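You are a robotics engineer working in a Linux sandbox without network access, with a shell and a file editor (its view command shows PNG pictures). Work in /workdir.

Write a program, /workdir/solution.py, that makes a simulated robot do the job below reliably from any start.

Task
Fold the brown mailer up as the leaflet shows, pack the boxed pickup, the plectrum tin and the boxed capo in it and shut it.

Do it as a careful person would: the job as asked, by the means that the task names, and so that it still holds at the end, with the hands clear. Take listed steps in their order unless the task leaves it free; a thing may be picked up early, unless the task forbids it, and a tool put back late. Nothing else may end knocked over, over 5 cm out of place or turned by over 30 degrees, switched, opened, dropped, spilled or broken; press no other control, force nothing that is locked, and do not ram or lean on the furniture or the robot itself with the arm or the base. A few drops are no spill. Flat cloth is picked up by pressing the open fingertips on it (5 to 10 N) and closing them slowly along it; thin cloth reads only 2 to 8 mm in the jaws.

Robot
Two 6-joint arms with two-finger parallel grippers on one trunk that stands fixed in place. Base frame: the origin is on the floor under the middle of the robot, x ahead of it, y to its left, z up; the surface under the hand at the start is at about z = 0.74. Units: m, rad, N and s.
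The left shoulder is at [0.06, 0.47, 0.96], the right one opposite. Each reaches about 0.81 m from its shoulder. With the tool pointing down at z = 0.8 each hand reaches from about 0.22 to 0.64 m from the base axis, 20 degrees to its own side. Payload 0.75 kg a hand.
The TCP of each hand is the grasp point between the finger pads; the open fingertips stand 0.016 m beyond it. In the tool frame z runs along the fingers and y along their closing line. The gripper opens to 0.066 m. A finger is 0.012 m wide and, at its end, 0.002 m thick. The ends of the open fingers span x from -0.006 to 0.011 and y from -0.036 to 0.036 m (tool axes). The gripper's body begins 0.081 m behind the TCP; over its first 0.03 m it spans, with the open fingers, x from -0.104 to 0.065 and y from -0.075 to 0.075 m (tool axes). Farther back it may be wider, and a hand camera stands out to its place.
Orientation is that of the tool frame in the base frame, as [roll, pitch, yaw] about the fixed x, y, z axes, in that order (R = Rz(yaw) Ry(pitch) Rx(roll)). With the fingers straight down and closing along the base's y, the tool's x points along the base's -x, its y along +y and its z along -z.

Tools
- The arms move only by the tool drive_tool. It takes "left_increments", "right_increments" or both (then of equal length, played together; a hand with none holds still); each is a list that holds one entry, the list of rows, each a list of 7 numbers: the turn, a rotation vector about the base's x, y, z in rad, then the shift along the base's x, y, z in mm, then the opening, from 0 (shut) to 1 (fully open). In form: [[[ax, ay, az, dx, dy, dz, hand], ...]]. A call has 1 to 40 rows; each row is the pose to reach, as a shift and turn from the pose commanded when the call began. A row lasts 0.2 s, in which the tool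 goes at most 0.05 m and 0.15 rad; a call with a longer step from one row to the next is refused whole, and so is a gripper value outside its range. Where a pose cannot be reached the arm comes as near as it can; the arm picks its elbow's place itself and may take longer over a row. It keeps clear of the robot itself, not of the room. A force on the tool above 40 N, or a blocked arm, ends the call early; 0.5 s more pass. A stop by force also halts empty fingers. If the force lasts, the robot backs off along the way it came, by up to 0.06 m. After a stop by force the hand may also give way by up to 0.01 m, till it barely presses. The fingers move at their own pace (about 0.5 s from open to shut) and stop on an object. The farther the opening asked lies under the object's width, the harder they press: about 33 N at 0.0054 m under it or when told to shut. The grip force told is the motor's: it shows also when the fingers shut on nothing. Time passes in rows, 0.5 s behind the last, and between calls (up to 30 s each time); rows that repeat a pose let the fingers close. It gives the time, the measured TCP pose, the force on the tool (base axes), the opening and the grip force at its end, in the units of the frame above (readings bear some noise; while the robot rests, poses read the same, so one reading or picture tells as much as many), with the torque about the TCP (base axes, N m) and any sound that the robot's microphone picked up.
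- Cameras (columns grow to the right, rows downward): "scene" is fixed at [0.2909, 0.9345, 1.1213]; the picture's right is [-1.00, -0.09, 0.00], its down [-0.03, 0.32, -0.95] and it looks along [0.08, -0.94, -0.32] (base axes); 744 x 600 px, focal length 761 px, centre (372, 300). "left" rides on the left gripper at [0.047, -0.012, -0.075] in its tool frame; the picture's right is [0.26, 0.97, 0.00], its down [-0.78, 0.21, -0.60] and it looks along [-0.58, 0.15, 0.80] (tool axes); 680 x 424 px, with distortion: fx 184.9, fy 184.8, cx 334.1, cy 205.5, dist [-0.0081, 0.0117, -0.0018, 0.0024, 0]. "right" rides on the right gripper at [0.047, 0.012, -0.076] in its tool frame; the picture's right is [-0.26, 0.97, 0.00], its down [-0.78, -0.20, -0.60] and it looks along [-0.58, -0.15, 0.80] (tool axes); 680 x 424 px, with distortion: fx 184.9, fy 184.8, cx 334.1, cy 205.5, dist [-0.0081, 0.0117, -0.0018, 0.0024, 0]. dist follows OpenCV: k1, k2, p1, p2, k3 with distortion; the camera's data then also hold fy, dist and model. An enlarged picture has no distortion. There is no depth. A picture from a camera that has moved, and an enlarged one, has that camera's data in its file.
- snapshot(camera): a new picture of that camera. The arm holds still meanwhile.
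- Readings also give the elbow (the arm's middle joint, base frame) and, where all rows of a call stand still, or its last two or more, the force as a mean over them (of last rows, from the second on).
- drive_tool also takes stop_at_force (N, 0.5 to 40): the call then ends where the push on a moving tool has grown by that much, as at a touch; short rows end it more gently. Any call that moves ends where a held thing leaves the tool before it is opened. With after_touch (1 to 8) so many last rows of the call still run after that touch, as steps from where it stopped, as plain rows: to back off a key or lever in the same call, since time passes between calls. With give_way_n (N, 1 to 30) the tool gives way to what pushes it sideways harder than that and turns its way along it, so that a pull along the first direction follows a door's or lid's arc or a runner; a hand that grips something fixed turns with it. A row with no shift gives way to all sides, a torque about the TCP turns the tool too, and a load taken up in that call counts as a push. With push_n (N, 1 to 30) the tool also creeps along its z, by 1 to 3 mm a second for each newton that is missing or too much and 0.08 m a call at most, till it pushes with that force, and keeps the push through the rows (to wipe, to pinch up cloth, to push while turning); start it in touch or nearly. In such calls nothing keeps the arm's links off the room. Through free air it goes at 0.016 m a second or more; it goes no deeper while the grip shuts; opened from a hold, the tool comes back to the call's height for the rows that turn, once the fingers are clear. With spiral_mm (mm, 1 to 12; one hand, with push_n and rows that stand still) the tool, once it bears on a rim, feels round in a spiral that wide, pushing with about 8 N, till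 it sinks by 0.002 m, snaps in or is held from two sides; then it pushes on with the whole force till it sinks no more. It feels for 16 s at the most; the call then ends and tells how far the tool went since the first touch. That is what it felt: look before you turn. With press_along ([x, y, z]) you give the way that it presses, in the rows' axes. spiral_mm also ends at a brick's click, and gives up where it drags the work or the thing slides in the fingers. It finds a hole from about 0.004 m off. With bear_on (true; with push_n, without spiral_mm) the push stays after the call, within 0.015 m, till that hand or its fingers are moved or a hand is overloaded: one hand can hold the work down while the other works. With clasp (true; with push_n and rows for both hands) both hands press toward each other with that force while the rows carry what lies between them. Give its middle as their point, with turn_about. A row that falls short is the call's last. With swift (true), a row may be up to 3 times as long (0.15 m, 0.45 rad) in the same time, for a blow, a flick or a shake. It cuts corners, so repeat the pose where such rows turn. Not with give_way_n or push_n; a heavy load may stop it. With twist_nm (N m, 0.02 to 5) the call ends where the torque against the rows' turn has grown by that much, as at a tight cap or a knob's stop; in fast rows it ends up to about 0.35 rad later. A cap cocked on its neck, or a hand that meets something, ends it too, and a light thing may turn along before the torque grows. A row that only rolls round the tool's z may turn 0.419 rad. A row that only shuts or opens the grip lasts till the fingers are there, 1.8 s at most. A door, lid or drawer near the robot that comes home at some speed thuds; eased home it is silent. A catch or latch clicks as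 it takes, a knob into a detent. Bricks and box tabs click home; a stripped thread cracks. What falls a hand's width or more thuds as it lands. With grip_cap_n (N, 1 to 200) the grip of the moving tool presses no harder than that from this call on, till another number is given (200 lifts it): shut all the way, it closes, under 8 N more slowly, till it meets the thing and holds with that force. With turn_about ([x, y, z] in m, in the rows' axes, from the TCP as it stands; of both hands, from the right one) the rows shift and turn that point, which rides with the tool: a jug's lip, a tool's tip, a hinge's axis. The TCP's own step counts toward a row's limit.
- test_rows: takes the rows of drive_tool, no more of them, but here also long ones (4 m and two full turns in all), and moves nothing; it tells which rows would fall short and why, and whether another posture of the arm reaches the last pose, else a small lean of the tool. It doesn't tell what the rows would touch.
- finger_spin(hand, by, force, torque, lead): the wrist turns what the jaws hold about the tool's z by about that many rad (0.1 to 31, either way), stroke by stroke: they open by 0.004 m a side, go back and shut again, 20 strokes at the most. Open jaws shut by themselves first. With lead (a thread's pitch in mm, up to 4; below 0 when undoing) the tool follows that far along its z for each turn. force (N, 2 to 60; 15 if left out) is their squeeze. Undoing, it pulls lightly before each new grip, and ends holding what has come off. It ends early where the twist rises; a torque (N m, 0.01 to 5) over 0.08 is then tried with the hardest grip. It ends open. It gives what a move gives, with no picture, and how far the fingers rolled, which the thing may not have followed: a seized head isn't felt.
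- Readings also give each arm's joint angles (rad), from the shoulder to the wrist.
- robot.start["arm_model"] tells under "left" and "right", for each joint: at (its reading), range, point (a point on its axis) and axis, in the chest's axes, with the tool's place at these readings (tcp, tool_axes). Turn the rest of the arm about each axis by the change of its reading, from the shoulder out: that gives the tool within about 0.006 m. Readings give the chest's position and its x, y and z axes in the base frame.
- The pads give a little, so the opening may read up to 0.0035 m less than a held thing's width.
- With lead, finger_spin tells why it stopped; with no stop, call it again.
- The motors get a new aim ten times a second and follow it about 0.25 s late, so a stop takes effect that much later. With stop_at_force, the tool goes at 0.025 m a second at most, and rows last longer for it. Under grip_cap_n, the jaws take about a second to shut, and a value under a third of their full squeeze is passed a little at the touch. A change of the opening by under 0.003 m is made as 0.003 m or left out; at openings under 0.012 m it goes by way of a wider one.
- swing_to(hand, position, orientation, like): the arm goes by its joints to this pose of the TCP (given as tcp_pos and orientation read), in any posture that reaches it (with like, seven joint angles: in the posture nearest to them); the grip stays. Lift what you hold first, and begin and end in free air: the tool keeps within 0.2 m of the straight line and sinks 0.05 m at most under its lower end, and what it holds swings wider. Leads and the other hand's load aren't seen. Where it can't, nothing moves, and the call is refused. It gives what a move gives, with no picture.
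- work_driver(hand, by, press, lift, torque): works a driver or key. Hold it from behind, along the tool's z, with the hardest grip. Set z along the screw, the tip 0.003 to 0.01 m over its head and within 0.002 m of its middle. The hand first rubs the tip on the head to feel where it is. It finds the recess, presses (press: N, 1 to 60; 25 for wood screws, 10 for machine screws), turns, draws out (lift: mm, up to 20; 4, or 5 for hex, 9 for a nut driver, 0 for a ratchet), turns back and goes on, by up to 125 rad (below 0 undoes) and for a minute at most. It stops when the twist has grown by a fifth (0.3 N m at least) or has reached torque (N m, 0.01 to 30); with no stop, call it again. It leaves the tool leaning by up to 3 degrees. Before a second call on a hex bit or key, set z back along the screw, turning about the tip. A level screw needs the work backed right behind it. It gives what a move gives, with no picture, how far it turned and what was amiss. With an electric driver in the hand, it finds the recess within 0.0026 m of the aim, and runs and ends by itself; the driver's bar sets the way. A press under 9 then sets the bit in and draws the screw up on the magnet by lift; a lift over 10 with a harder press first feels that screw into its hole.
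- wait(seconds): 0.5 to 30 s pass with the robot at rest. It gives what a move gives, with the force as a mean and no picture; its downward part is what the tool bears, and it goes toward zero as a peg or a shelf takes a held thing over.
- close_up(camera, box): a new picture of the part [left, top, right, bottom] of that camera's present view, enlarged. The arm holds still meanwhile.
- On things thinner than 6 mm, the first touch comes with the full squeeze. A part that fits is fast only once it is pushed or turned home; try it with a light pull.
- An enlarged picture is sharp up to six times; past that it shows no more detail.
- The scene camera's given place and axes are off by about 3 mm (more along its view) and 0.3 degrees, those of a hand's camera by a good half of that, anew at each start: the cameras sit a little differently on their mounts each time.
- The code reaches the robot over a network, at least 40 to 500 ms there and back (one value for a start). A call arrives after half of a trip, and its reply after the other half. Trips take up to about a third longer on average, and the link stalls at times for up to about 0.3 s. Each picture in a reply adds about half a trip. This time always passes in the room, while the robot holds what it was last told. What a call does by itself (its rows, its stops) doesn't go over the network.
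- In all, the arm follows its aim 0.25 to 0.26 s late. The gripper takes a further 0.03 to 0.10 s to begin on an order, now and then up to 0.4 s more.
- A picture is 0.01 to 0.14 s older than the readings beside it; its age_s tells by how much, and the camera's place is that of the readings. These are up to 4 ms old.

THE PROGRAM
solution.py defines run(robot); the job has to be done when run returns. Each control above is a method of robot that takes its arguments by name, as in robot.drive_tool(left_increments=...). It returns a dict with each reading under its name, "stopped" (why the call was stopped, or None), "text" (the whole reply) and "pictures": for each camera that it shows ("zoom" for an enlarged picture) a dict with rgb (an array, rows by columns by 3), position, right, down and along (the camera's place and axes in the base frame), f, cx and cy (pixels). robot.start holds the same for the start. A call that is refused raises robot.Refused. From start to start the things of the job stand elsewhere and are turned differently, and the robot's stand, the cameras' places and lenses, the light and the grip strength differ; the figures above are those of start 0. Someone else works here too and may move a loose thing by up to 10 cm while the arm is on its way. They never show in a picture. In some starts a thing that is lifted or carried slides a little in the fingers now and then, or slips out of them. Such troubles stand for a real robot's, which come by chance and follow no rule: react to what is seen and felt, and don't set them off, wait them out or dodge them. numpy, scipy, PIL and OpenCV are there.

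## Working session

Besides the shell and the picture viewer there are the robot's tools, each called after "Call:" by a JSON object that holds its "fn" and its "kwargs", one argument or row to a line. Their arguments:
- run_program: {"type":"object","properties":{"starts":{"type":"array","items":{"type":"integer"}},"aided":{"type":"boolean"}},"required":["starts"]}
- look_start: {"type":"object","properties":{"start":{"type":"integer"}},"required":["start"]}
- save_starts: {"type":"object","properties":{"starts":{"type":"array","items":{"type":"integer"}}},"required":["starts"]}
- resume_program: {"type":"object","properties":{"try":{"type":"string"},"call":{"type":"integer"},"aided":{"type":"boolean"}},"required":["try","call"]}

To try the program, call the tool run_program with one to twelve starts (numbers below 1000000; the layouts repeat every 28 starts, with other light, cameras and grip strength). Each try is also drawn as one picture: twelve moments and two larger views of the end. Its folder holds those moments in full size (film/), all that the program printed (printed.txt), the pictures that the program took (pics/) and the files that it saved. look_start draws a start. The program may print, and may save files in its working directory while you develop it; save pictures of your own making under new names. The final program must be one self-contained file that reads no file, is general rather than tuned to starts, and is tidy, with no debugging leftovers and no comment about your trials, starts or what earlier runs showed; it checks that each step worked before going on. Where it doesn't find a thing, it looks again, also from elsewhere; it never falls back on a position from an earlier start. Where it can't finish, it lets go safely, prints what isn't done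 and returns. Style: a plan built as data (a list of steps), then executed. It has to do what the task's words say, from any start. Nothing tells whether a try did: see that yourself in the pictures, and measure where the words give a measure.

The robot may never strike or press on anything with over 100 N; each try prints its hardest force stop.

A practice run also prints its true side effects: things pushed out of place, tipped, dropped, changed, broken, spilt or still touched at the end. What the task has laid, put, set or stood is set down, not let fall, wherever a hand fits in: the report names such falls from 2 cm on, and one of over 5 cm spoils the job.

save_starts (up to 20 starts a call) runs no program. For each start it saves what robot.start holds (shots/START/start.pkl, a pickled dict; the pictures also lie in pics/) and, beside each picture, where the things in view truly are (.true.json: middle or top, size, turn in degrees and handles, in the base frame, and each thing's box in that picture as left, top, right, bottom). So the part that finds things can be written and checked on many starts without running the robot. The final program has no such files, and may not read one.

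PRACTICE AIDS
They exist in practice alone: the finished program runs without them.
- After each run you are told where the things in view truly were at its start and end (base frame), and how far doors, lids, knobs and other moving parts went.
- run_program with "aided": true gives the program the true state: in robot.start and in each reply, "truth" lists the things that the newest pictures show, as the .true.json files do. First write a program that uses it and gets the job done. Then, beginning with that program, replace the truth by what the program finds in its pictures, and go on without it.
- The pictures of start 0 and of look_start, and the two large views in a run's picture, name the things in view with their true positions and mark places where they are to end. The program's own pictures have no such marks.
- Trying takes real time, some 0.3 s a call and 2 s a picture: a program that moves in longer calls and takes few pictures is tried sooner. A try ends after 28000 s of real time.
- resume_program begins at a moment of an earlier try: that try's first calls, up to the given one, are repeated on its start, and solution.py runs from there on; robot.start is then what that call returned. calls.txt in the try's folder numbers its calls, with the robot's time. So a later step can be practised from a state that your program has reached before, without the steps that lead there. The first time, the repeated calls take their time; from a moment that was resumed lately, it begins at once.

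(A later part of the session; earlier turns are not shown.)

```bash
cd /workdir; cat src/a_core.py src/b_model.py
```

```text
"""Fold the brown mailer, pack the pickup, the tin and the capo, and shut it.

Lengths are in millimetres, forces in newtons, and angles in degrees except those of joints.
The mailer's own axes are u (towards the lid), v (to the left) and w (up from the table).
"""
import copy
import itertools
from collections import namedtuple

import cv2
import numpy as np
from scipy.spatial.distance import cdist
from scipy.spatial.transform import Rotation

TABLE = 740.0
SIDES = {"left": 1, "right": -1}
OTHER = {"left": "right", "right": "left"}
UP = np.array([0.0, 0.0, 1.0])


class Failed(Exception):
    """A step could not be carried out."""


# ------------------------------------------------------------------ geometry

def vec(*numbers):
    return np.array(numbers, float)


def unit(v):
    return np.asarray(v, float) / np.linalg.norm(v)


def sind(a):
    return np.sin(np.radians(a))


def cosd(a):
    return np.cos(np.radians(a))


def rot_x(a):
    c, s = np.cos(a), np.sin(a)
    return np.array([[1, 0, 0], [0, c, -s], [0, s, c]])


def rot_y(a):
    c, s = np.cos(a), np.sin(a)
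    return np.array([[c, 0, s], [0, 1, 0], [-s, 0, c]])


def rot_z(a):
    c, s = np.cos(a), np.sin(a)
    return np.array([[c, -s, 0], [s, c, 0], [0, 0, 1]])


def rot_exp(v):
    return cv2.Rodrigues(np.asarray(v, float))[0]


def rot_log(matrix):
    return Rotation.from_matrix(matrix).as_rotvec()


def attitude(azimuth, lean, closing):
    """Tool axes of a hand that leans towards an azimuth, its jaws closing along another one."""
    z = -vec(cosd(azimuth) * sind(lean), sind(azimuth) * sind(lean), cosd(lean))
    x = unit(np.cross(vec(cosd(closing), sind(closing), 0), z))
    return np.stack([x, np.cross(z, x), z], axis=1)


# ------------------------------------------------------------------ the arms

JAWS = 66.0
TIP = vec(3.5, 0, 16)
STIFFNESS = vec(50, 265, 227, 78, 37, 10.4) * 1e3
SAG = vec(0, 3.0, 1.6, 14, 8, 0) * 1e-6
FRICTION = vec(2.2, 4.0, 4.5, 2.0, 2.5, 2.0) * 1e-3
FRICTION_PER_LOAD = vec(0, 1.2, 0.4, 0, 0, 0) * 1e-6
HAND_IN_LINK = np.array([[0, 0, 1.0], [0, 1, 0], [-1, 0, 0]])
REAL_JOINTS = [0, 1, 3, 4, 5, 6]

# A place for the point between the fingertips, with the opening and the force to press with.
Way = namedtuple("Way", "pos rot gap force", defaults=(0.0, np.zeros(3)))


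class Arm:
    """Kinematics of one arm, its calibration, and what it has last been told."""

    def __init__(self, name, start):
        model = start["arm_model"][name]
        points = np.array(model["point"]) * 1000
        self.name = name
        self.sign = vec(-1, 1, 1, -1, 1, -1) if name == "left" else np.ones(6)
        self.shoulder = np.array(start["chest position"]) * 1000 + points[1]
        upper = points[3] - points[1]
        self.upper = np.linalg.norm(upper)
        self.fore = np.linalg.norm(points[5] - points[3])
        self.hand = np.linalg.norm(np.array(model["tcp"]) * 1000 - points[5])
        outward = np.cross(model["axis"][1], UP)
        self.crook = np.arctan2(upper @ outward, upper[2]) - model["at"][1]
        self.limits = np.array(model["range"])[REAL_JOINTS].T + [[0.06], [-0.06]]
        self.offset = np.zeros(6)
        self.camera_shift = np.zeros(3)
        self.bias = np.zeros(6)
        self.sliding = np.zeros(6)
        self.read(start)
        self.way = Way(*self.tip(), JAWS)
        self.halt()

    def halt(self):
        """Take the place where the arm stands as the one that it is aiming at."""
        self.goal, self.sent = self.joints, self.chain(self.joints)[:2]
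        self.way = Way(*self.tip(), self.way.gap)

    def read(self, reply):
        self.joints = np.array(reply[self.name + "_joint angles"])[REAL_JOINTS] * self.sign
        self.gap = reply[self.name + "_finger_gap"] * 1000

    def chain(self, q):
        """TCP, tool axes, joint axes and joint points at the joint angles q."""
        waist = rot_z(q[0])
        elbow = self.shoulder + waist @ rot_y(q[1] + self.crook)[:, 2] * self.upper
        fore = waist @ rot_y(q[1] + q[2] - np.pi / 2)
        wrist = elbow + fore[:, 0] * self.fore
        rolled = fore @ rot_x(q[3])
        bent = rolled @ rot_y(q[4])
        rot = bent @ rot_x(q[5]) @ HAND_IN_LINK
        axes = np.array([UP, waist[:, 1], waist[:, 1], fore[:, 0], rolled[:, 1], bent[:, 0]])
        points = np.array([self.shoulder, self.shoulder, elbow, wrist, wrist, wrist])
        return wrist + rot[:, 2] * self.hand, rot, axes, points

    def tip(self, q=None):
        """True pose of the point between the fingertips at motor angles q (the present ones)."""
        pos, rot = self.chain((self.joints if q is None else q) + self.offset)[:2]
        return pos + rot @ TIP, rot

    def radius(self, pos):
        return np.linalg.norm((pos - self.shoulder)[:2])

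    def solve(self, way, bent=1):
        """Motor angles for a way point with the wrist bent one way or the other, or None."""
        reach = way.pos - way.rot @ (TIP + UP * self.hand) - self.shoulder
        radius = np.hypot(reach[0], reach[1])
        cosine = (reach @ reach - self.upper ** 2 - self.fore ** 2) / (2 * self.upper * self.fore)
        if abs(cosine) > 0.992:
            return None
        bend = np.arccos(cosine)
        waist = np.arctan2(reach[1], reach[0])
        lift = (np.arctan2(radius, reach[2]) - self.crook
                - np.arctan2(self.fore * np.sin(bend), self.upper + self.fore * cosine))
        elbow = bend + self.crook
        m = (rot_z(waist) @ rot_y(lift + elbow - np.pi / 2)).T @ way.rot @ HAND_IN_LINK.T
        roll, spin = np.arctan2(bent * vec(m[1, 0], m[0, 1]), bent * vec(-m[2, 0], m[0, 2]))
        pitch = bent * np.arccos(np.clip(m[0, 0], -1, 1))
        q = vec(waist, lift, elbow, roll, pitch, spin) - self.offset
        within = np.all(q > self.limits[0]) and np.all(q < self.limits[1])
        return q if within and abs(pitch) > 0.15 else None

    def aim(self, q, force):
        """Angles to command so that the soft joints come to rest at q, pressing with force."""
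        pos, rot, axes, points = self.chain(q)
        masses = ((7.85, (points[1] + points[2]) / 2, 2), (7.35, (points[2] + points[3]) / 2, 3),
                  (8.8, points[3] + rot @ vec(-8, 0, 85), 6))
        weight = np.zeros(6)
        for newtons, centre, carriers in masses:
            weight[:carriers] -= (newtons * np.cross(axes, centre - points)[:, 2])[:carriers]
        pressing = np.cross(axes, pos + rot @ TIP - points) @ force
        friction = FRICTION + FRICTION_PER_LOAD * np.abs(weight)
        return q + self.bias - SAG * weight + friction * self.sliding + pressing / STIFFNESS

    def cartesian(self, ways, speed, turn, start=None, least=1):
        """Stations (angles, way) a fifth of a second apart on straight lines through ways."""
        stations, (q, last) = [], start or (self.goal, self.way)
        for way in ways:
            spin = rot_log(way.rot @ last.rot.T)
            count = int(np.ceil(max(np.linalg.norm(way.pos - last.pos) / (speed / 5),
                                    np.degrees(np.linalg.norm(spin)) / (turn / 5),
                                    np.linalg.norm(way.force - last.force) / 2.5,
                                    abs(way.gap - last.gap) / (speed / 3), least)))
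            for t in np.arange(1, count + 1) / count:
                between = Way(last.pos + t * (way.pos - last.pos), rot_exp(t * spin) @ last.rot,
                              last.gap + t * (way.gap - last.gap),
                              last.force + t * (way.force - last.force))
                before, q = q, self.solve(between, np.sign(q[4]))
                if q is None or np.abs(q - before).max() > 1.5:
                    raise Failed(f"the {self.name} hand cannot reach {between.pos.round()}")
                stations.append((q, between))
            last = way
        return stations

    def jointwise(self, postures, gap):
        """Stations on straight lines in joint space through postures."""
        stations, last = [], self.goal
        for q in postures:
            poses = [self.tip(last + t * (q - last)) for t in np.linspace(0, 1, 7)]
            count = int(np.ceil(max(max(np.linalg.norm(b[0] - a[0]) / 38,
                                        np.linalg.norm(rot_log(b[1] @ a[1].T)) / 0.13)
                                    for a, b in zip(poses, poses[1:])) * 6 + 1e-6))
            count = max(count, int(np.abs(q - last).max() / 0.2) + 1)
            for t in np.arange(1, count + 1) / count:
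                between = last + t * (q - last)
                stations.append((between, Way(*self.tip(between), gap)))
            last = q
        return stations

    def commands(self, stations):
        """TCP poses and openings to send for stations, each within a row's reach of the last."""
        poses, (pos, rot) = [], self.sent
        for q, way in stations:
            self.sliding = np.clip(self.sliding + (q - self.goal) / 0.003, -1, 1)
            self.goal, self.way = q, way
            new_pos, new_rot = self.chain(self.aim(q, way.force))[:2]
            spin = rot_log(new_rot @ rot.T)
            count = int(max(np.linalg.norm(new_pos - pos) / 49, np.linalg.norm(spin) / 0.147)) + 1
            poses += [(pos + t * (new_pos - pos), rot_exp(t * spin) @ rot, way.gap)
                      for t in np.arange(1, count + 1) / count]
            pos, rot = new_pos, new_rot
        return poses


class Rig:
    """Both arms behind the robot's controls."""

    def __init__(self, robot):
        self.robot = robot
        self.arms = {name: Arm(name, robot.start) for name in SIDES}
        self.reply, self.clicks = robot.start, 0

    def take(self, reply):
        self.reply = reply
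        self.clicks += (reply.get("heard") or "").count("click")
        for arm in self.arms.values():
            arm.read(reply)

    def swing(self, name, q):
        """Go to a posture by an absolute command, which tells what the arm is aiming at."""
        arm = self.arms[name]
        arm.sliding, arm.bias = np.sign(q - arm.joints), np.zeros(6)
        arm.sent = arm.chain(arm.aim(q, np.zeros(3)))[:2]
        self.take(self.robot.swing_to(
            hand=name, position=(arm.sent[0] / 1000).tolist(),
            orientation=Rotation.from_matrix(arm.sent[1]).as_euler("xyz").tolist(),
            like=np.insert(q * arm.sign, 2, 0).tolist()))
        arm.goal, arm.way = q, Way(*arm.tip(q), arm.way.gap)

    def play(self, stations, rest=1, **options):
        """Send the stations of one or both arms, then stand still for some rows."""
        poses = {name: self.arms[name].commands(part) for name, part in stations.items()}
        total = max(map(len, poses.values())) + rest
        for first in range(0, total, 40):
            rows = {}
            for name, part in poses.items():
                arm = self.arms[name]
                chunk = [part[min(i, len(part) - 1)] for i in range(first, min(first + 40, total))]
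                rows[name + "_increments"] = [[
                    [*rot_log(rot @ arm.sent[1].T).tolist(), *(pos - arm.sent[0]).tolist(),
                     float(np.clip(gap / JAWS, 0, 1))] for pos, rot, gap in chunk]]
                arm.sent = chunk[-1][:2]
            self.take(self.robot.drive_tool(**rows, **options))
            if self.reply["stopped"]:
                for name in poses:
                    self.arms[name].halt()
                raise Failed(self.reply["stopped"])
        for name in poses:
            if np.abs(self.arms[name].goal - self.arms[name].joints).max() > 0.35:
                self.swing(name, self.arms[name].joints)
                raise Failed(f"the {name} arm did not get where it was sent")

    def follow(self, name, ways, speed=60, turn=35, **options):
        self.play({name: self.arms[name].cartesian(ways, speed, turn)}, **options)

    def trim(self, name):
        """With the hand in free air: take out what is left of the joints' tracking error."""
        arm = self.arms[name]
        if np.abs(arm.goal - arm.joints).max() > 0.1:
            raise Failed(f"something is in the way of the {name} arm")
        if np.linalg.norm(arm.tip()[0] - arm.way.pos) > 1.2:
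            goal, way = arm.goal, arm.way
            arm.bias = arm.bias + goal - arm.joints
            arm.goal = arm.joints
            self.play({name: [(goal, way)]})


# ------------------------------------------------------------------ the mailer

CARD = 2.6
Panel = namedtuple("Panel", "parent pivot axis outline")


def make_panels():
    """The die-cut blank: each panel's outline and crease, as it lies flat."""
    def mirrored(points):
        return [(u, -v) for u, v in reversed(points)]

    def whole(half):
        return half + mirrored(half)

    panels = {
        "base": (None, (0, 0), (0, 0), whole([(61.5, 98.2), (-61.5, 98.2)])),
        "front": ("base", (-61.5, 0), (0, 1),
                  whole([(-61.5, 94.8), (-132.2, 94.8), (-132.2, 10.5), (-123, 5)])),
        "back": ("base", (61.5, 0), (0, -1), whole([(132.4, 94.8), (61.5, 94.8)])),
        "lid": ("back", (132.4, 0), (0, -1), whole([(252, 86.8), (132.4, 86.8)])),
        "tuck": ("lid", (252, 0), (0, -1),
                 whole([(315.9, 60), (313, 71), (305, 79), (294, 81.8), (252, 81.8)])),
    }
    ear = [(65, 94.8), (130, 94.8), (128.2, 126), (114.9, 151.2), (67, 151.2), (65, 147)]
    wing = [(135, 86.8), (245, 86.8), (223.2, 147.7), (185.4, 147.7), (170, 138.5), (157, 127.5),
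            (143, 111), (137, 98)]
    for side, s in SIDES.items():
        for name, parent, crease, outline in (
                ("front ear", "front", 94.8, [(-u, v) for u, v in reversed(ear)]),
                ("back ear", "back", 94.8, ear),
                ("wing", "lid", 86.8, wing),
                ("outer", "base", 98.2, [(-63, 98.2), (63, 98.2), (63, 169.4), (-63, 169.4)]),
                ("top", side + " outer", 169.4,
                 [(-59, 169.4), (59, 169.4), (59, 176.3), (-59, 176.3)]),
                ("inner", side + " top", 176.3,
                 [(-59, 176.3), (59, 176.3), (55.7, 243.3), (-55.7, 243.3)])):
            panels[f"{side} {name}"] = (parent, (0, s * crease), (s, 0),
                                        outline if s > 0 else mirrored(outline))
    return {name: Panel(parent, vec(*pivot, 0), vec(*axis, 0), np.array(outline, float))
            for name, (parent, pivot, axis, outline) in panels.items()}


PANELS = make_panels()
NAMES = list(PANELS)
CREASES = NAMES[1:]


class Mailer(dict):
    """The mailer's place on the table (x, y, yaw) and the angle of each crease."""

    def but(self, changes):
        return Mailer({**self, **changes})

    def moved(self, place, share=1.0):
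        """The mailer when it has gone a share of the way to another place."""
        return self.but({key: self[key] + share * (goal - self[key])
                         for key, goal in zip(("x", "y", "yaw"), place)})

    @property
    def rot(self):
        return rot_z(np.radians(self["yaw"]))

    def point(self, *uvw):
        return vec(self["x"], self["y"], TABLE) + self.rot @ vec(*uvw)

    def local(self, pos):
        return (pos - self.point(0, 0, 0)) @ self.rot

    def frames(self):
        """For each panel, the rotation and shift that carry its flat outline to where it is."""
        frames = {"base": (self.rot, self.point(0, 0, CARD / 2))}
        for name in CREASES:
            panel = PANELS[name]
            rot, pos = frames[panel.parent]
            turned = rot @ rot_exp(panel.axis * np.radians(self[name]))
            frames[name] = (turned, pos + (rot - turned) @ panel.pivot)
        return (np.array([frames[name][0] for name in NAMES]),
                np.array([frames[name][1] for name in NAMES]))

    def on(self, name, u, v, height=0.0):
        """Where the point (u, v) of the flat blank is now, taken as part of a panel."""
        rots, shifts = self.frames()
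        return rots[NAMES.index(name)] @ vec(u, v, height) + shifts[NAMES.index(name)]


def flat_mailer(x, y, yaw):
    return Mailer(dict.fromkeys(CREASES, 0.0), x=x, y=y, yaw=yaw)
```

```bash
cd /workdir; cat src/g_stroke.py src/h_fold.py
```

```text
# ------------------------------------------------------------------ strokes

# One moment of a stroke: the hand's way point, and the mailer as it should then be.
Moment = namedtuple("Moment", "way mailer")
HALF_ROLL = np.diag([-1.0, -1.0, 1.0])
STIFF = 335  # nearer than this to its shoulder, an arm is too stiff to press gently


def at(mailer, place, rot, gap=0.0, finger=0, force=(0, 0, 0)):
    """A moment with the fingertips, or that of one finger, at a place; all in the mailer's axes."""
    rot = mailer.rot @ rot
    pos = mailer.point(*place) - rot[:, 1] * finger * gap / 2
    return Moment(Way(pos, rot, gap, mailer.rot @ vec(*force)), mailer)


def about_u(angle):
    return rot_x(np.radians(angle))


def about_v(angle):
    return rot_y(np.radians(angle))


def about_w(angle):
    return rot_z(np.radians(angle))


Choice = namedtuple("Choice", "score name stroke start swept")


def rate(job, name, stroke, bent, others):
    """A stroke with the room (mm) that an arm has all along it, or None if there is none."""
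    arm, postures = job.arms[name], []
    for moment in stroke:
        q = arm.solve(moment.way, bent)
        if q is None or (postures and np.abs(q - postures[-1]).max() > 1.3):
            return None
        postures.append(q)
    postures = np.array(postures)
    worst = 120 * min((postures - arm.limits[0]).min(), (arm.limits[1] - postures).min(),
                      (postures[:, 2].min() - arm.crook - 0.13) * 0.6,
                      (np.abs(postures[:, 4]).min() - 0.2) * 0.6)
    around, swept = stack(FURNITURE[1:] + list(job.things.values())), []
    for q, (way, mailer) in zip(postures, stroke):
        spheres = balls(arm, q, way.gap)
        below = stack(FURNITURE[:1] + panel_blocks(mailer))
        worst = min(worst, from_blocks(spheres, around).min() + 5, from_balls(spheres, others).min(),
                    from_blocks(spheres[2 * len(FINGER_BALLS):], below).min() + 5)
        if worst < 0:
            return None
        swept.append(spheres)
    return Choice(worst, name, stroke, postures[0], np.concatenate(swept))


def choices(job, name, strokes, others=None, ample=15, dislike=0.3, enough=14, either=True):
    """The strokes that an arm has room for, best first; earlier ones are preferred."""
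    other = job.arms[OTHER[name]]
    others = balls(other, other.goal, other.way.gap) if others is None else others
    found = []
    for rank, stroke in enumerate(strokes):
        rolled = [Moment(way._replace(rot=way.rot @ HALF_ROLL), mailer) for way, mailer in stroke]
        for option, bent in itertools.product((stroke, rolled)[:1 + either], (1, -1)):
            choice = rate(job, name, option, bent, others)
            if choice:
                twist = abs(choice.start[5]) / 3 + max(abs(choice.start[3]) - 2, 0) + 3 * (1 - bent)
                found.append(choice._replace(score=min(choice.score, ample) - dislike * rank - twist))
        if found and max(choice.score for choice in found) > enough - dislike * rank:
            break
    return sorted(found, key=lambda choice: -choice.score)


def best_choice(job, name, strokes, **wishes):
    for choice in choices(job, name, strokes, **wishes):
        return choice
    raise Failed(f"no room for the {name} hand")


def get_ready(job, choice):
    job.travel(choice.name, choice.start, choice.stroke[0].way.gap)
    job.rig.trim(choice.name)


def carry_on(job, name, moments, speed=50, **options):
    """Follow moments of a stroke; if the other hand holds the mailer, it braces against them."""
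    other = job.arms[OTHER[name]]
    stations = {name: job.arms[name].cartesian([moment.way for moment in moments], speed, 35)}
    if other.way.force[2] < 0:
        yielding = rot_z(other.goal[0])[:, 1]
        stations[other.name] = [
            (other.goal, other.way._replace(
                force=UP * other.way.force[2] - 0.75 * yielding * (yielding @ way.force)))
            for _, way in stations[name]]
    job.rig.play(stations, **options)
    job.mailer = moments[-1].mailer


def perform(job, name, strokes, speed=50, upto=None):
    """Make the best of some strokes, or its first moments; returns the moments that are left."""
    choice = best_choice(job, name, strokes)
    get_ready(job, choice)
    carry_on(job, name, choice.stroke[1:upto], speed)
    return choice.stroke[upto:] if upto else []


def holds(mailer, name, places, press, later):
    """Ways to press the mailer down at one of some places, while it takes some later shapes."""
    shoulder = vec(60, 470 * SIDES[name], 0)
    for (u, v), lean, turn, across in itertools.product(
            places, (30, 42, 15, 52), (0, -25, 25, -50, 50), (1, 0)):
        back = shoulder - mailer.point(u, v, 0)
        azimuth = np.degrees(np.arctan2(back[1], back[0])) - mailer["yaw"] + turn
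        rot = attitude(azimuth, lean, azimuth + 90 * across)
        level = CARD + 5 * sind(lean) * across
        moments = [at(mailer, (u, v, level + height), rot, 24.0 * across, force=(0, 0, -force))
                   for height, force in ((25, 0), (0, 0), (0, press))]
        yield moments + [Moment(moments[-1].way, shape) for shape in later]


def best_hold(job, name, options, tasks):
    """The way of holding the mailer that leaves the other hand most room for its coming strokes."""
    parked = balls(job.arms[name], PARKED, JAWS)
    works = [choices(job, OTHER[name], strokes, parked, enough=99) for strokes in tasks]
    best = Choice(-99, *[None] * 4)
    for rank, option in enumerate(options if all(works) else []):
        for hold in choices(job, name, [option]):
            standing = hold.swept[-len(parked):]
            score = min(max(min(work.score, from_balls(standing, work.swept).min()) for work in task)
                        for task in works)
            score = min(score, hold.score + 3) - 0.03 * rank if score > 0 else -99
            best = max(best, hold._replace(score=score), key=lambda choice: choice.score)
        if best.score > 9:
            break
    if best.stroke is None:
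        raise Failed(f"no room for the {name} hand to hold the mailer")
    return best


def take_hold(job, name, places, press, *tasks):
    """Press the mailer down while the other hand works on it."""
    shapes = [moment.mailer for strokes in tasks for moment in strokes[0][::-3]]
    hold = best_hold(job, name, holds(job.mailer, name, places, press, shapes), tasks)
    get_ready(job, hold)
    carry_on(job, name, hold.stroke[1:3])
    job.arms[name].sliding *= 0.3


def let_go(job, name, rise=30):
    """Ease off, and draw the hand back along its fingers."""
    way = job.arms[name].way._replace(force=np.zeros(3))
    job.rig.follow(name, [way, way._replace(pos=way.pos - way.rot[:, 2] * rise)], rest=0)


def drags(name, paths, gap, closings, press):
    """Ways to press on a thing and draw it along; a path lists points with the mailer's shapes."""
    shoulder = vec(60, 470 * SIDES[name], 0)
    for path, lean, closing in itertools.product(paths, (20, 8, 32, 45), closings):
        points = np.array([point for point, _ in path])
        back = shoulder - points.mean(axis=0)
        azimuth = np.degrees(np.arctan2(back[1], back[0]))
        rot = attitude(azimuth, lean, azimuth + 90 if closing is None else closing)
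        rise = UP * (5 * abs(rot[2, 0]) - 1)
        pull = unit(points[-1] - points[0] + UP * 1e-6) * 0.3 * press - UP * press
        (first, before), (last, after) = path[0], path[-1]
        yield ([Moment(Way(first + rise + UP * 35, rot, gap), before),
                Moment(Way(first + rise, rot, gap), before),
                Moment(Way(first + rise, rot, gap, -UP * press), before)]
               + [Moment(Way(point + rise, rot, gap, pull), shape) for point, shape in path]
               + [Moment(Way(last + rise, rot, gap), after),
                  Moment(Way(last + rise + UP * 35, rot, gap), after)])


def in_step(job, strokes, speed):
    """Both hands follow their strokes, passing each moment together."""
    stations = {name: [] for name in strokes}
    for moments in zip(*strokes.values()):
        ends = {name: stations[name][-1] if stations[name] else None for name in strokes}
        count = max(len(job.arms[name].cartesian([moment.way], speed, 35, ends[name]))
                    for name, moment in zip(strokes, moments))
        for name, moment in zip(strokes, moments):
            stations[name] += job.arms[name].cartesian([moment.way], speed, 35, ends[name], count)
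    job.rig.play(stations)
    job.mailer = moments[0].mailer


def slide_mailer(job, x, y, yaw):
    """Press on the mailer with both hands and slide it to another place."""
    m = job.mailer
    shapes = [m.but({key: m[key] + t * (goal - m[key]) for key, goal in zip(PLACE, (x, y, yaw))})
              for t in np.linspace(0, 1, 5)]
    strokes, others = {}, balls(job.arms["left"], PARKED, JAWS)
    for name, places in (("right", (-135, -205, -60)), ("left", (135, 60, 205, 0))):
        paths = [[(shape.point(0, v, CARD), shape) for shape in shapes] for v in places
                 if min(job.arms[name].radius(shape.point(0, v, 0)) for shape in shapes) > STIFF]
        for choice in choices(job, name, drags(name, paths, 0.0, [None], 6), others)[:1]:
            get_ready(job, choice)
            strokes[name] = choice.stroke[1:]
            others = choice.swept[:3 * len(choice.swept) // len(choice.stroke)]
    if not strokes:
        raise Failed("no room to slide the mailer")
    in_step(job, strokes, 45)


def slide_board(job, x, y):
    """Press on the board between the goods and slide it to another place."""
    rot, centre, half = job.things["board"]
    step = vec(x, y, centre[2]) - centre
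    paths = [[(centre + rot @ vec(across, along, half[2]) + t * step, job.mailer) for t in (0, 1)]
             for along, across in ((39, 0), (-39, 0), (0, 48), (0, -48), (20, 45), (-20, -45))]
    heading = np.degrees(np.arctan2(rot[1, 1], rot[0, 1]))
    perform(job, "right", drags("right", paths, 0.0, [heading], 8))
    job.things = {name: block._replace(centre=block.centre + step)
                  for name, block in job.things.items()}
# ------------------------------------------------------------------ folding

def grip(mailer, panel, u, v, heading, gap=0.0, force=(0, 0, 0), back=0.0):
    """A moment with the jaws about a panel; the hand lies towards a heading on the flat blank."""
    axes = mailer.frames()[0][NAMES.index(panel)]
    z = -axes @ vec(cosd(heading), sind(heading), 0)
    rot = np.stack([np.cross(axes[:, 2], z), axes[:, 2], z], axis=1)
    return Moment(Way(mailer.on(panel, u, v) - z * back, rot, gap, mailer.rot @ vec(*force)), mailer)


def ear_lift(m, wall, side, lean):
    """A fingertip pushes on the edge of an ear that lies flat, and takes it up by friction."""
    s, ear = SIDES[side], f"{side} {wall} ear"
    u = 82 if wall == "back" else -82

    def moment(angle, outside, rise, push, press=0.0):
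        turn = about_w(90 * s)
        rot = turn @ about_v(6 - 0.3 * angle) @ attitude(90, lean * s, 0)
        radial, onward = vec(cosd(angle), 0, sind(angle)), vec(-sind(angle), 0, cosd(angle))
        place = 56.4 * radial + vec(outside, 0, rise + 5 * sind(abs(lean)))
        force = onward * min(angle / 11, 1.3) * (push > 0) - radial * push - UP * press
        return at(m.but({ear: angle}), vec(u, 94.8 * s, 0) + turn @ place, rot, 56.0, 1, turn @ force)

    engage = [moment(0, 5, 25, 0), moment(0, 5, 6, 0), moment(0, 5, 0, 0, 3), moment(0, -1, 0, 8, 3),
              moment(0, -1, 0, 8)]
    lift = [moment(angle, -1 - angle / 15, 0, 8) for angle in (5, 12, 24, 36, 48)]
    return engage + lift + [moment(34, -3, 0, 5), moment(22, -2, 0, 0), moment(22, 9, 0, 0),
                            moment(22, 9, 20, 0)]


def ear_raise(m, wall, side, slant, peak, bends=(45, 35)):
    """Pinch an ear that stands a little off the table, and raise its wall by it."""
    s, ear, out = SIDES[side], f"{side} {wall} ear", 1 if wall == "back" else -1
    heading = np.degrees(np.arctan2(s * cosd(slant), out * sind(slant)))

    def moment(angle, gap=0.0):
        lifting = np.interp(angle, (0, 15, 30, 50), (0, 4, 2.5, 2.5))
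        shape = m.but({wall: angle, ear: np.interp(angle, (0, peak), bends)})
        return grip(shape, ear, 106 * out, 120 * s, heading, gap,
                    lifting * vec(-out * sind(angle), 0, cosd(angle)))

    held = moment(m[wall]).way
    under = held.pos + held.rot[:, 1] * 17
    under[2] -= (under - held.rot[:, 1] * 17)[2] - TABLE - 6 - 5 * abs(held.rot[2, 0])
    outward = m.rot @ vec(0, s, 0)
    approach = [Moment(Way(under + outward * away + UP * rise, held.rot, 34.0), m)
                for away, rise in ((42, 25), (42, 2), (8, 0))]
    return approach + [moment(angle) for angle in np.linspace(m[wall], peak, 5)]


def wing_over(m, side, slant, peak, place):
    """Pinch a wing, draw the blank to a place by it, and fold the back wall far over."""
    s = SIDES[side]

    def moment(shape, angle, lid=0.0, gap=0.0, back=0.0, press=0.0):
        return grip(shape.but({"back": angle, "lid": lid}), side + " wing", 210, 118 * s,
                    s * (90 - slant), gap, (0, 0, -press), back)

    end, start = m.moved(place), m["back"]
    beyond, there = (end.moved(end.point(u, 0, 0)[:2]) for u in (-7, -30))
    return ([moment(m, start, 0, 45, 55), moment(m, start, 0, 45), moment(m, start),
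             moment(m, 62), moment(beyond, 62)]
            + [moment(beyond.moved(there.point(0, 0, 0)[:2], share), angle, lid, press=press)
               for share, angle, lid, press in ((0.4, 80, 7, 0), (0.8, 98, 8, 0), (1, 116, 6, 2),
                                                (1, 134, 3, 3), (1, peak, 0, 4))]
            + [moment(there, peak, 0, JAWS), moment(there, peak, 0, press=2)]
            + [moment(there, angle) for angle in (134, 112, 91)]
            + [moment(end, 91), moment(end, 91, 0, 45), moment(end, 91, 0, 45, 55)])


def wall_press(m, peak, lean, azimuth, closing):
    """Shut fingers press the back wall further over, where it lies nearly flat already."""
    def moment(angle, rise=0.0, press=0.0):
        shape = m.but({"back": angle, "lid": 0.0})
        return at(shape, shape.local(shape.on("back", 131, 15, -3.5)) + UP * rise,
                  attitude(azimuth, lean, closing), force=-UP * press)

    start = m["back"]
    return [moment(start, 45), moment(start, 0, 2), moment(peak, 0, 3.5), moment(start, 0, 2),
            moment(start, 45)]


def ear_in(m, wall, side, peak, azimuths, lean, height, standoff):
    """Shut fingers push an ear round the end of its standing wall, and beyond its place."""
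    s, ear, out = SIDES[side], f"{side} {wall} ear", 1 if wall == "back" else -1

    def moment(angle, spare=0.0, reach=44.0, rise=0.0, load=0.0):
        shape = m.but({ear: angle})
        azimuth = s * np.interp(angle, (0, peak), azimuths) + m["yaw"]
        pos = shape.on(ear, out * (61.5 + height), s * (94.8 + reach), -standoff - spare)
        onward = shape.frames()[0][NAMES.index(ear)][:, 2]
        return Moment(Way(pos + UP * rise, attitude(azimuth, lean, azimuth + 90), 0.0,
                          onward * load), shape)

    start, rest = m[ear] - 6, 0.6 * peak
    return ([moment(start, 8, 85, 25), moment(start, 8, 80), moment(start, 5)]
            + [moment(angle, load=1.3) for angle in np.linspace(start + 15, peak, 7)]
            + [moment(angle, load=0.5) for angle in np.linspace(peak, rest, 4)[1:]]
            + [moment(rest, 14), moment(rest, 40, rise=35)])


def wall_top(m, side, v, slant, press):
    """Pinch the front wall from its top edge, set it upright and press it on the table."""
    s = SIDES[side]

    def moment(angle, gap=0.0, back=0.0, force=0.0):
        return grip(m.but({"front": angle}), "front", -100, v, s * (180 - slant), gap,
                    (0, 0, -force), back)

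    return ([moment(m["front"], 45, 62), moment(m["front"], 45), moment(m["front"])]
            + [moment(angle) for angle in np.linspace(m["front"], 90, 3)[1:]]
            + [moment(90, force=press)])


def flap_roll(m, side, u, tilt, spin):
    """From under a side flap's tip: raise it, roll it over the ears and squeeze its tabs home."""
    s = SIDES[side]
    outer, top, inner = (f"{side} {name}" for name in ("outer", "top", "inner"))

    def moment(angles, reach, lean, gap=0.0, load=0.0, standoff=2.5, rise=0.0):
        shape = m.but(dict(zip((outer, top, inner), angles)))
        if angles[0] > 60:
            shape = shape.but({f"{side} {wall} ear": 90 for wall in ("front", "back")})
        tip = shape.on(inner, u, s * (176.3 + reach), -standoff) + UP * rise
        onward = shape.frames()[0][NAMES.index(inner)][:, 2] @ m.rot
        rot = (about_v(-tilt) @ attitude(90 * s, lean, 90)
               @ about_w(np.interp(angles[0], (30, 90), (spin, 0))))
        return at(shape, m.local(tip), rot, gap, -s, onward * load)

    def astride(height, gap=0.0, press=0.0):
        return at(moment((90, 90, 90), 0, 0).mailer, (u, 94.7 * s, height),
                  about_v(-tilt) @ attitude(0, 0, 90), gap, force=-UP * press)

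    flat = (0, 0, 0)
    return [moment(flat, 100, 44, rise=45), moment(flat, 100, 44, rise=19),
            moment(flat, 50, 44, rise=19),
            moment((16, 3, 3), 48, 44, load=0.8), moment((30, 6, 6), 48, 44, load=1),
            moment((45, 6, 6), 48, 40, load=1), moment((60, 6, 6), 48, 36, load=1),
            moment((75, 6, 6), 48, 31, load=1),
            moment((90, 6, 6), 48, 26, load=1.2), moment((91, 25, 13), 46, 12, 30, 2.5),
            moment((91, 50, 13), 44, 4, 66, 2.8), moment((91, 77, 13), 43, 0, 66, 3),
            moment((91, 90, 30), 42, 0, 66, 2.5), moment((91, 90, 52), 41, 0, 44, 2),
            moment((91, 90, 68), 39, 0, 30, 1), astride(41, press=-4), astride(42, press=-6)]


def catch_tabs(job, name):
    """Slide lightly shut jaws down a rolled wall, so that its tabs sink into their slots."""
    arm, rig = job.arms[name], job.rig
    way = Way(arm.tip()[0], arm.way.rot)
    rig.follow(name, [way], rest=3, grip_cap_n=8)
    rig.follow(name, [Way(way.pos - UP * depth, way.rot, 0.0, -UP * push)
                      for depth, push in ((2, 12), (6, 19), (12, 22))], 12, rest=3)
    way = Way(arm.tip()[0], way.rot)
    rig.follow(name, [way, way._replace(gap=18.0)], 25, rest=2, grip_cap_n=200)


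def seat_tabs(job, name):
    """Press on the top of the wall between the jaws; tells whether its tabs clicked."""
    arm, rig = job.arms[name], job.rig
    top = Way(vec(*arm.tip()[0][:2], TABLE + 74), arm.way.rot)
    above = top._replace(pos=top.pos + UP * 14)
    rig.follow(name, [above._replace(gap=18.0), above], 45)
    rig.trim(name)
    clicks = rig.clicks
    for push in (17, 25):
        if rig.clicks == clicks:
            rig.follow(name, [top, top._replace(force=-UP * push)], 25, rest=3)
    rig.follow(name, [top, above])
    return rig.clicks > clicks


def wall_side(m, side, u, tilt, press):
    """Pinch a finished side wall from above."""
    def moment(height, gap=0.0, force=0.0):
        return at(m, (u, 94.8 * SIDES[side], height), about_v(-tilt) @ attitude(0, 0, 90), gap,
                  force=-UP * force)

    return [moment(88, 34), moment(42, 34), moment(42), moment(42, force=press)]


def draw_along(job, name, place):
    """Slide the mailer to another place by the wall that a hand is pinching."""
    m, way = job.mailer, job.arms[name].way
    shapes = [m] + [m.moved(place, share) for share in (0.25, 0.5, 0.75, 1)]
    carry_on(job, name, [at(shape, m.local(way.pos), m.rot.T @ way.rot) for shape in shapes], 60)
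    job.rig.trim(name)


def release(job, name, gap=36.0, back=50.0):
    """Open the jaws, and draw the hand back along its fingers."""
    way = job.arms[name].way._replace(force=np.zeros(3))
    opened = way._replace(gap=gap)
    job.rig.follow(name, [way, opened, opened._replace(pos=way.pos - way.rot[:, 2] * back)], rest=0)
```

```bash
cd /workdir; cat src/d_room.py src/f_job.py src/i_pack.py src/j_shut.py; cat dev/x.py
```

```text
# ------------------------------------------------------------------ keeping clear

PARKED = vec(0, -0.3, 1.3, 0, 1.9, 0)
REARED = {1: vec(0, -0.1, 1.9, 0, 0.8, 0), -1: vec(0, 0.1, 1.7, 0, -0.7, 0)}
Block = namedtuple("Block", "rot centre half")
FURNITURE = [Block(np.eye(3), vec(400, 0, TABLE - 100), vec(900, 1200, 100)),
             Block(np.eye(3), vec(-20, 0, 633), vec(200, 1200, 200)),
             Block(rot_y(0.35), vec(780, 120, 830), vec(90, 420, 190))]

# Balls (x, y, z, radius; tool axes) that enclose the gripper's body and one finger when shut.
BODY_BALLS = np.array([(0, y, -90, 25) for y in (-60, -20, 20, 60)]
                      + [(48, 0, -84, 24), (-45, 0, -110, 24), (-89, 0, -117, 36),
                         (-8, 0, -130, 36), (-4, 0, -185, 42)], float)
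FINGER_BALLS = np.array([(3, 1, 11, 5), (2, 4, 0, 8), (-4, 8, -14, 9), (7, 8, -14, 8),
                         (-10, 12, -32, 11), (8, 12, -32, 11), (-14, 16, -52, 14),
                         (13, 16, -52, 14), (-1, 16, -70, 17)], float)
PANEL_LOW = np.array([(*panel.outline.min(axis=0), -CARD / 2) for panel in PANELS.values()])
PANEL_HIGH = np.array([(*panel.outline.max(axis=0), CARD / 2) for panel in PANELS.values()])


def balls(arm, q, gap):
    """Rows (x, y, z, radius) of balls around the fingers (first), the hand and the arm."""
    pos, rot, _, points = arm.chain(q + arm.offset)
    finger = FINGER_BALLS + vec(0, gap / 2, 0, 0)
    hand = np.concatenate([finger, finger * vec(1, -1, 1, 1), BODY_BALLS])
    t = np.linspace(0, 1, 6)[:, None]
    links = [points[3] + t * (points[2] - points[3]), points[2] + t * (points[1] - points[2])]
    return np.column_stack([np.concatenate([pos + hand[:, :3] @ rot.T] + links),
                            np.concatenate([hand[:, 3], np.full(12, 42.0)])])


def stack(blocks):
    return Block(*map(np.array, zip(*blocks)))


def from_blocks(spheres, blocks):
    """For each ball, its distance from the nearest of some stacked blocks."""
    local = np.abs((spheres[None, :, :3] - blocks.centre[:, None]) @ blocks.rot)
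    return (np.linalg.norm(np.maximum(local - blocks.half[:, None], 0), axis=2).min(axis=0)
            - spheres[:, 3])


def from_balls(spheres, others):
    return (cdist(spheres[:, :3], others[:, :3]) - others[:, 3]).min(axis=1) - spheres[:, 3] - 10


def panel_blocks(mailer):
    rots, shifts = mailer.frames()
    centres = carry((rots, shifts), np.arange(len(NAMES)), (PANEL_LOW + PANEL_HIGH) / 2)
    return list(map(Block, rots, centres, (PANEL_HIGH - PANEL_LOW) / 2))


class Room:
    """What one arm has to keep clear of: blocks, and the other arm where it stands."""

    def __init__(self, arm, other, blocks):
        self.arm, self.blocks = arm, stack(blocks)
        self.other = balls(other, other.goal, other.way.gap)

    def clearance(self, q, gap):
        spheres = balls(self.arm, q, gap)
        return min(from_blocks(spheres, self.blocks).min(), from_balls(spheres, self.other).min())

    def passable(self, a, b, gap, margin):
        """Whether the straight way from one posture to another keeps a margin all along."""
        length, t = np.abs(b - a) @ vec(650, 650, 520, 240, 240, 110) + 1, 0.0
        ends = [min(self.clearance(q, gap) - 2, margin) for q in (a, b)]
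        while t < 1:
            needed = min(margin, ends[0] + t * length / 8, ends[1] + (1 - t) * length / 8)
            spare = self.clearance(a + t * (b - a), gap) - needed
            if spare < 0:
                return False
            t += max(spare, 12) / length
        return True

    def nearby(self, q, target, random):
        """A posture at random near another: with the hand drawn up and in, or towards a target."""
        if random.random() < 0.5:
            pos, rot = self.arm.tip(q)
            away = unit(self.arm.shoulder - pos) + UP * 0.7 - rot[:, 2] * 0.5
            step = random.normal(away, 0.7) * random.uniform(15, 90)
            return self.arm.solve(Way(pos + step, rot), np.sign(q[4]))
        step = random.normal(vec(0, -0.5, 0, 0, 0, 0), 1) * random.uniform(0.05, 0.35)
        return np.clip(q + (target - q) * random.random() * 0.7 + step, *self.arm.limits)

    def route(self, start, goal, gap, margin=22):
        """Postures that lead from one posture to another."""
        if self.passable(start, goal, gap, margin):
            return [goal]
        random, trees = np.random.default_rng(0), ([[start]], [[goal]])
        for attempt in range(1500):
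            grown, facing = trees[attempt % 2], trees[1 - attempt % 2]
            branch = grown[random.integers(len(grown)) if random.random() < 0.5 else 0]
            q = self.nearby(branch[-1], facing[0][0], random)
            if (q is None or q[4] * np.sign(goal[4]) < 0.25 or abs(q[0]) > 1.45
                    or self.clearance(q, gap) < min(margin, self.clearance(branch[-1], gap)) + 5
                    or not self.passable(branch[-1], q, gap, margin)):
                continue
            grown.append(branch + [q])
            for other in sorted(facing, key=lambda path: np.abs(path[-1] - q).sum())[:2]:
                if self.passable(q, other[-1], gap, margin):
                    path = grown[-1] + other[::-1]
                    return self.tightened(path[::-1] if attempt % 2 else path, gap, margin)[1:]
        raise Failed(f"no free way for the {self.arm.name} arm")

    def tightened(self, path, gap, margin):
        """A path with its needless corners left out and the others drawn in."""
        for _ in range(3):
            for i in range(len(path) - 2, 0, -1):
                before, corner, after = path[i - 1:i + 2]
                if self.passable(before, after, gap, margin):
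                    del path[i]
                    continue
                for share in (0.6, 0.3):
                    q = corner + share * ((before + after) / 2 - corner)
                    if (self.clearance(q, gap) > margin + 5 and self.passable(before, q, gap, margin)
                            and self.passable(q, after, gap, margin)):
                        path[i] = q
                        break
        return path
# ------------------------------------------------------------------ moving and looking

PLACE = {"x": 30.0, "y": 30.0, "yaw": 10.0}


class Job:
    """The robot, and what it knows of the things on the table."""

    def __init__(self, robot):
        self.robot, self.rig = robot, Rig(robot)
        self.arms = self.rig.arms
        self.cameras = {name: View(robot.start["pictures"][name], arm)
                        for name, arm in self.arms.items()}
        self.random = np.random.default_rng(1)
        self.mailer = None
        self.things = {}

    def room(self, name):
        blocks = FURNITURE + list(self.things.values())
        if self.mailer:
            blocks += panel_blocks(self.mailer)
        return Room(self.arms[name], self.arms[OTHER[name]], blocks)

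    def travel(self, name, q, gap=JAWS, rest=2):
        arm = self.arms[name]
        if arm.goal[4] * q[4] < 0:
            self.travel(name, REARED[np.sign(arm.goal[4])], arm.way.gap, rest=0)
            self.rig.swing(name, REARED[np.sign(q[4])])
        route = self.room(name).route(arm.goal, q, max(gap, arm.way.gap))
        arm.bias = np.zeros(6)
        self.rig.play({name: arm.jointwise(route, gap)}, rest)

    def park(self, name):
        if np.abs(self.arms[name].goal - PARKED).max() > 0.01:
            self.travel(name, PARKED, rest=0)

    def snap(self, name):
        return View(self.robot.snapshot(camera=name)["pictures"][name], self.arms[name])

    def view_from(self, name, q):
        self.travel(name, q, rest=3)
        return self.snap(name)

    def viewpoints(self, name, target, distances, scatter, count):
        """Free postures in which a hand's camera faces a target."""
        arm, room, found = self.arms[name], self.room(name), []
        for _ in range(count * 25):
            azimuth, closing = self.random.uniform(0, 360, 2)
            rot = attitude(azimuth, self.random.uniform(0, 50), closing)
            eye = (target + self.random.normal(0, scatter, 3) * vec(1, 1, 0)
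                   - rot[:, 2] * self.random.uniform(*distances))
            q = arm.solve(Way(eye + rot @ (TIP - self.cameras[name].mount[0]), rot))
            if (q is not None and q[4] > 0.4 and abs(q[3]) < 1.7 and abs(q[5]) < 2.8
                    and q[2] > 0.5 and room.clearance(q, JAWS) > 40):
                found.append(q)
                if len(found) == count:
                    break
        return found

    def overview(self, name, x, y):
        side = SIDES[name]
        return self.view_from(name, self.arms[name].solve(
            Way(vec(x, y, 990), attitude(90 * side, 20, 90))))


def park_both(job):
    for name in SIDES:
        job.rig.swing(name, PARKED)


def survey(job):
    """Find the flat blank, and learn from views of it where both hands truly are."""
    views = [job.overview("left", 300, 200)]
    score, job.mailer = find_blank(views)
    if score < 0.45:
        raise Failed("the mailer is not in view")
    arms = list(job.arms.values())
    job.mailer = fit(views, job.mailer, PLACE, (24, 18, 14, 10, 7, 5), arms)
    for name, side in SIDES.items():
        options = [q for q in job.viewpoints(name, job.mailer.point(40, 40 * side - 20, 0),
                                             (180, 280), 50, 90)
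                   if job.cameras[name].imagined(q).edges(job.mailer)[3].sum() > 170]
        taken = [max(options, key=lambda q: job.arms[name].tip(q)[0][2])]
        while len(taken) < 8:
            taken.append(max(options, key=lambda q: min(
                np.linalg.norm((q - other) * vec(2, 2, 2, 1.3, 1.3, 0.6)) for other in taken)))
        while taken:
            q = taken.pop(0)
            views.append(job.view_from(name, q))
            job.arms[name].camera_shift = camera_shift([v for v in views if v.arm.name == name])
            job.mailer = fit(views, job.mailer, PLACE, (24, 16, 10, 6, 4, 3), arms)
            taken.sort(key=lambda other: np.abs(other - q).max())
        job.park(name)
    for arm in arms:
        arm.way = Way(*arm.tip(arm.goal), JAWS)
    good, total = agreement(views, job.mailer)
    if good < 0.75 * total:
        raise Failed("the views of the blank do not agree")
# ------------------------------------------------------------------ packing

GRASP = about_v(-16) @ attitude(0, 0, -90)
GRIP_HEIGHT = 5.5


def pick_up(m, block, turn):
    """Take a thing across its width, the hand leaning towards one of its ends."""
    rot, width = block.rot @ about_w(turn), 2 * block.half[1]
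    pos = block.centre + rot @ vec(-5, 0, GRIP_HEIGHT - block.half[2])
    return [Moment(Way(pos + UP * rise, rot @ GRASP, gap), m)
            for rise, gap in ((50, width + 20), (0, width + 20), (0, 0), (30, 0), (110, 0))]


def put_in(m, block, v):
    """Set a thing down in the mailer; near a side wall the hand leans away from that."""
    lean, width = 12 * np.sign(v), 2 * block.half[1]
    rot = about_u(lean) @ GRASP
    pos = vec(-1, v, CARD + block.half[1] * abs(sind(lean))) + about_u(lean) @ UP * GRIP_HEIGHT
    back = about_u(lean) @ UP
    return [at(m, pos + back * 110 + vec(-45, 0, 0), rot, width), at(m, pos + back * 85, rot, width),
            at(m, pos + back * 8, rot, width), at(m, pos, rot, width, force=-UP * 2),
            at(m, pos, rot, width + 7), at(m, pos + back * 30, rot, width + 7),
            at(m, pos + back * 95 + vec(-10, 0, 0), rot, width + 7)]
# ------------------------------------------------------------------ shutting

def tuck_fold(m, side, slant, peak):
    """Pinch the tuck flap from its side, and turn it in while the lid stays where it is."""
    s = SIDES[side]

    def moment(angle, gap=0.0, back=0.0):
        return grip(m.but({"tuck": angle}), "tuck", 283, 56 * s, s * (90 - slant), gap, back=back)

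    start, rest = m["tuck"], peak / 2
    return ([moment(start, 40, 50), moment(start, 40)]
            + [moment(angle) for angle in np.linspace(start, peak, 5)]
            + [moment((peak + rest) / 2), moment(rest), moment(rest, 26), moment(rest, 26, 50)])


def wing_fold(m, side, slant, peak):
    """Pinch a wing and turn it in, leaning the lid back so that it passes over the side wall."""
    s, wing = SIDES[side], side + " wing"

    def moment(angle, lid, gap=0.0, back=0.0):
        return grip(m.but({wing: angle, "lid": lid}), wing, 200, 119 * s, s * slant, gap, back=back)

    start, lid, rest = m[wing], m["lid"], peak / 2
    return ([moment(start, lid, 40, 55), moment(start, lid, 40), moment(start, lid)]
            + [moment(angle, -6) for angle in np.linspace(start, peak, 5)[1:]]
            + [moment((peak + rest) / 2, -3), moment(rest, 0), moment(rest, 0, 26),
               moment(rest, 0, 26, 55)])


def wing_in(m, side, azimuth, lean):
    """With its twin on the other side: push a wing in, and lead it into the box with the lid."""
    s, wing = SIDES[side], side + " wing"

    def moment(lid, share, push=0.0, draw=0.0, standoff=3.0):
        shape = m.but({"lid": lid, **{f"{each} wing": m[f"{each} wing"] * (1 - share) + 102 * share
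                                      for each in SIDES}})
        axes = shape.frames()[0][NAMES.index(wing)]
        return Moment(Way(shape.on(wing, 212, 128 * s, -standoff),
                          m.rot @ attitude(azimuth * s, lean, azimuth * s + 90), 0.0,
                          axes @ vec(-draw / 2, draw * s, push)), shape)

    lid = m["lid"]
    return [moment(lid, 0, standoff=30), moment(lid, 0, standoff=5), moment(lid, 0.35, 0.8),
            moment(lid, 0.7, 1.6), moment(lid + 2, 1, 2.4), moment(18, 1, 2.4, 1),
            moment(34, 1, 2.4, 1), moment(50, 1, 2.4, 1), moment(50, 0.7),
            moment(50, 0.7, standoff=30)]


def tuck_in(m, v, azimuth, lean):
    """A fingertip bends the tuck flap, and leads it down behind the front wall with the lid."""
    def moment(lid, tuck, push=0.0, draw=0.0, standoff=3.0):
        shape = m.but({"lid": lid, "tuck": tuck})
        axes = shape.frames()[0][NAMES.index("tuck")]
        return Moment(Way(shape.on("tuck", 290, v, -standoff),
                          m.rot @ attitude(azimuth, lean, azimuth + 90), 0.0,
                          axes @ vec(draw, 0, push)), shape)

    lid, tuck = m["lid"], m["tuck"]
    return [moment(lid, tuck, standoff=30), moment(lid, tuck), moment(lid + 1, 75, 1.3),
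            moment(lid + 2, 95, 2.7), moment(lid + 3, 114, 4),
            moment(57, 116, 4, 1), moment(68, 112, 3.5),
            moment(70, 100, 1), moment(70, 100, standoff=35)]


def lid_press(m, v, azimuth, lean):
    """Shut fingers take over the lid when it is half shut, and press it home."""
    def moment(lid, push=0.0, standoff=3.0):
        shape = m.but({"lid": lid, "tuck": 105})
        normal = shape.frames()[0][NAMES.index("lid")][:, 2]
        return Moment(Way(shape.on("lid", 212, v, -standoff),
                          m.rot @ attitude(azimuth, lean, azimuth + 90), 0.0, normal * push), shape)

    lid = m["lid"]
    return [moment(lid, standoff=35), moment(lid), moment(57, 3), moment(68, 4), moment(70, 4),
            moment(80, 5), moment(91, 7), moment(91), moment(91, standoff=45)]
RESUME = ('069_start2',286)
def hold_side(job,name,*tasks):
    c=best_hold(job,name,[wall_side(job.mailer,name,u,t,8) for u,t in ((-10,25),(-20,15),(0,35))],tasks); get_ready(job,c); carry_on(job,name,c.stroke[1:],40)
def wings(m,side): return [wing_fold(m,side,sl,100) for sl in (45,55,35)]
def both(job,strokes):
    a=best_choice(job,'right',strokes['right']); get_ready(job,a)
    b=best_choice(job,'left',strokes['left'],others=a.swept); get_ready(job,b); return a.stroke,b.stroke
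def experiment(job):
    job.mailer=job.mailer.but({'tuck':55})
    for side in ('right','left'):
        if side=='left':
            release(job,'left'); job.park('left'); hold_side(job,'right',wings(job.mailer,'left'))
        rest=go(job,side,wings(job.mailer,side),45,upto=7); zoom(job,'peak',(0,0,110),500); carry_on(job,side,rest); hz(job,side); adopt_truth(job); job.park(side); cp(job,'wing')
    release(job,'right'); job.park('right'); zoom(job,'wings',(0,0,110),500); sync(job); cp(job,'ready')
    a,b=both(job,{n:[wing_in(job.mailer,n,az,l) for l in (55,45,65) for az in (75,90)] for n in SIDES})
    for i,j in ((1,5),(5,7),(7,8),(8,10)): in_step(job,{'right':a[i:j],'left':b[i:j]},30); hz(job,'right'); zoom(job,'',(0,0,110),500)
    for n in SIDES: job.park(n)
    zoom(job,'wings in',(0,0,110),500); sync(job); cp(job,'half')
    if job.mailer['lid']<25: return
    a=best_choice(job,'right',[tuck_in(job.mailer,v,az,l) for v in (-20,-40) for l in (50,40) for az in (-150,-130,-170)]); get_ready(job,a)
    watch(job,'right',a.stroke[1:5],35,'scene',2)
    b=best_choice(job,'left',[lid_press(job.mailer,v,az,l) for v in (35,50) for l in (20,35) for az in (90,60,120)]); get_ready(job,b)
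    carry_on(job,'left',b.stroke[1:2],35); in_step(job,{'right':a.stroke[5:8],'left':b.stroke[2:5]},25); zoom(job,'in')
    carry_on(job,'right',a.stroke[8:]); job.park('right'); zoom(job,'left alone'); carry_on(job,'left',b.stroke[5:7],25,rest=3); zoom(job,'pressed'); cp(job,'pressed')
    carry_on(job,'left',b.stroke[7:],25); zoom(job,'free')
```

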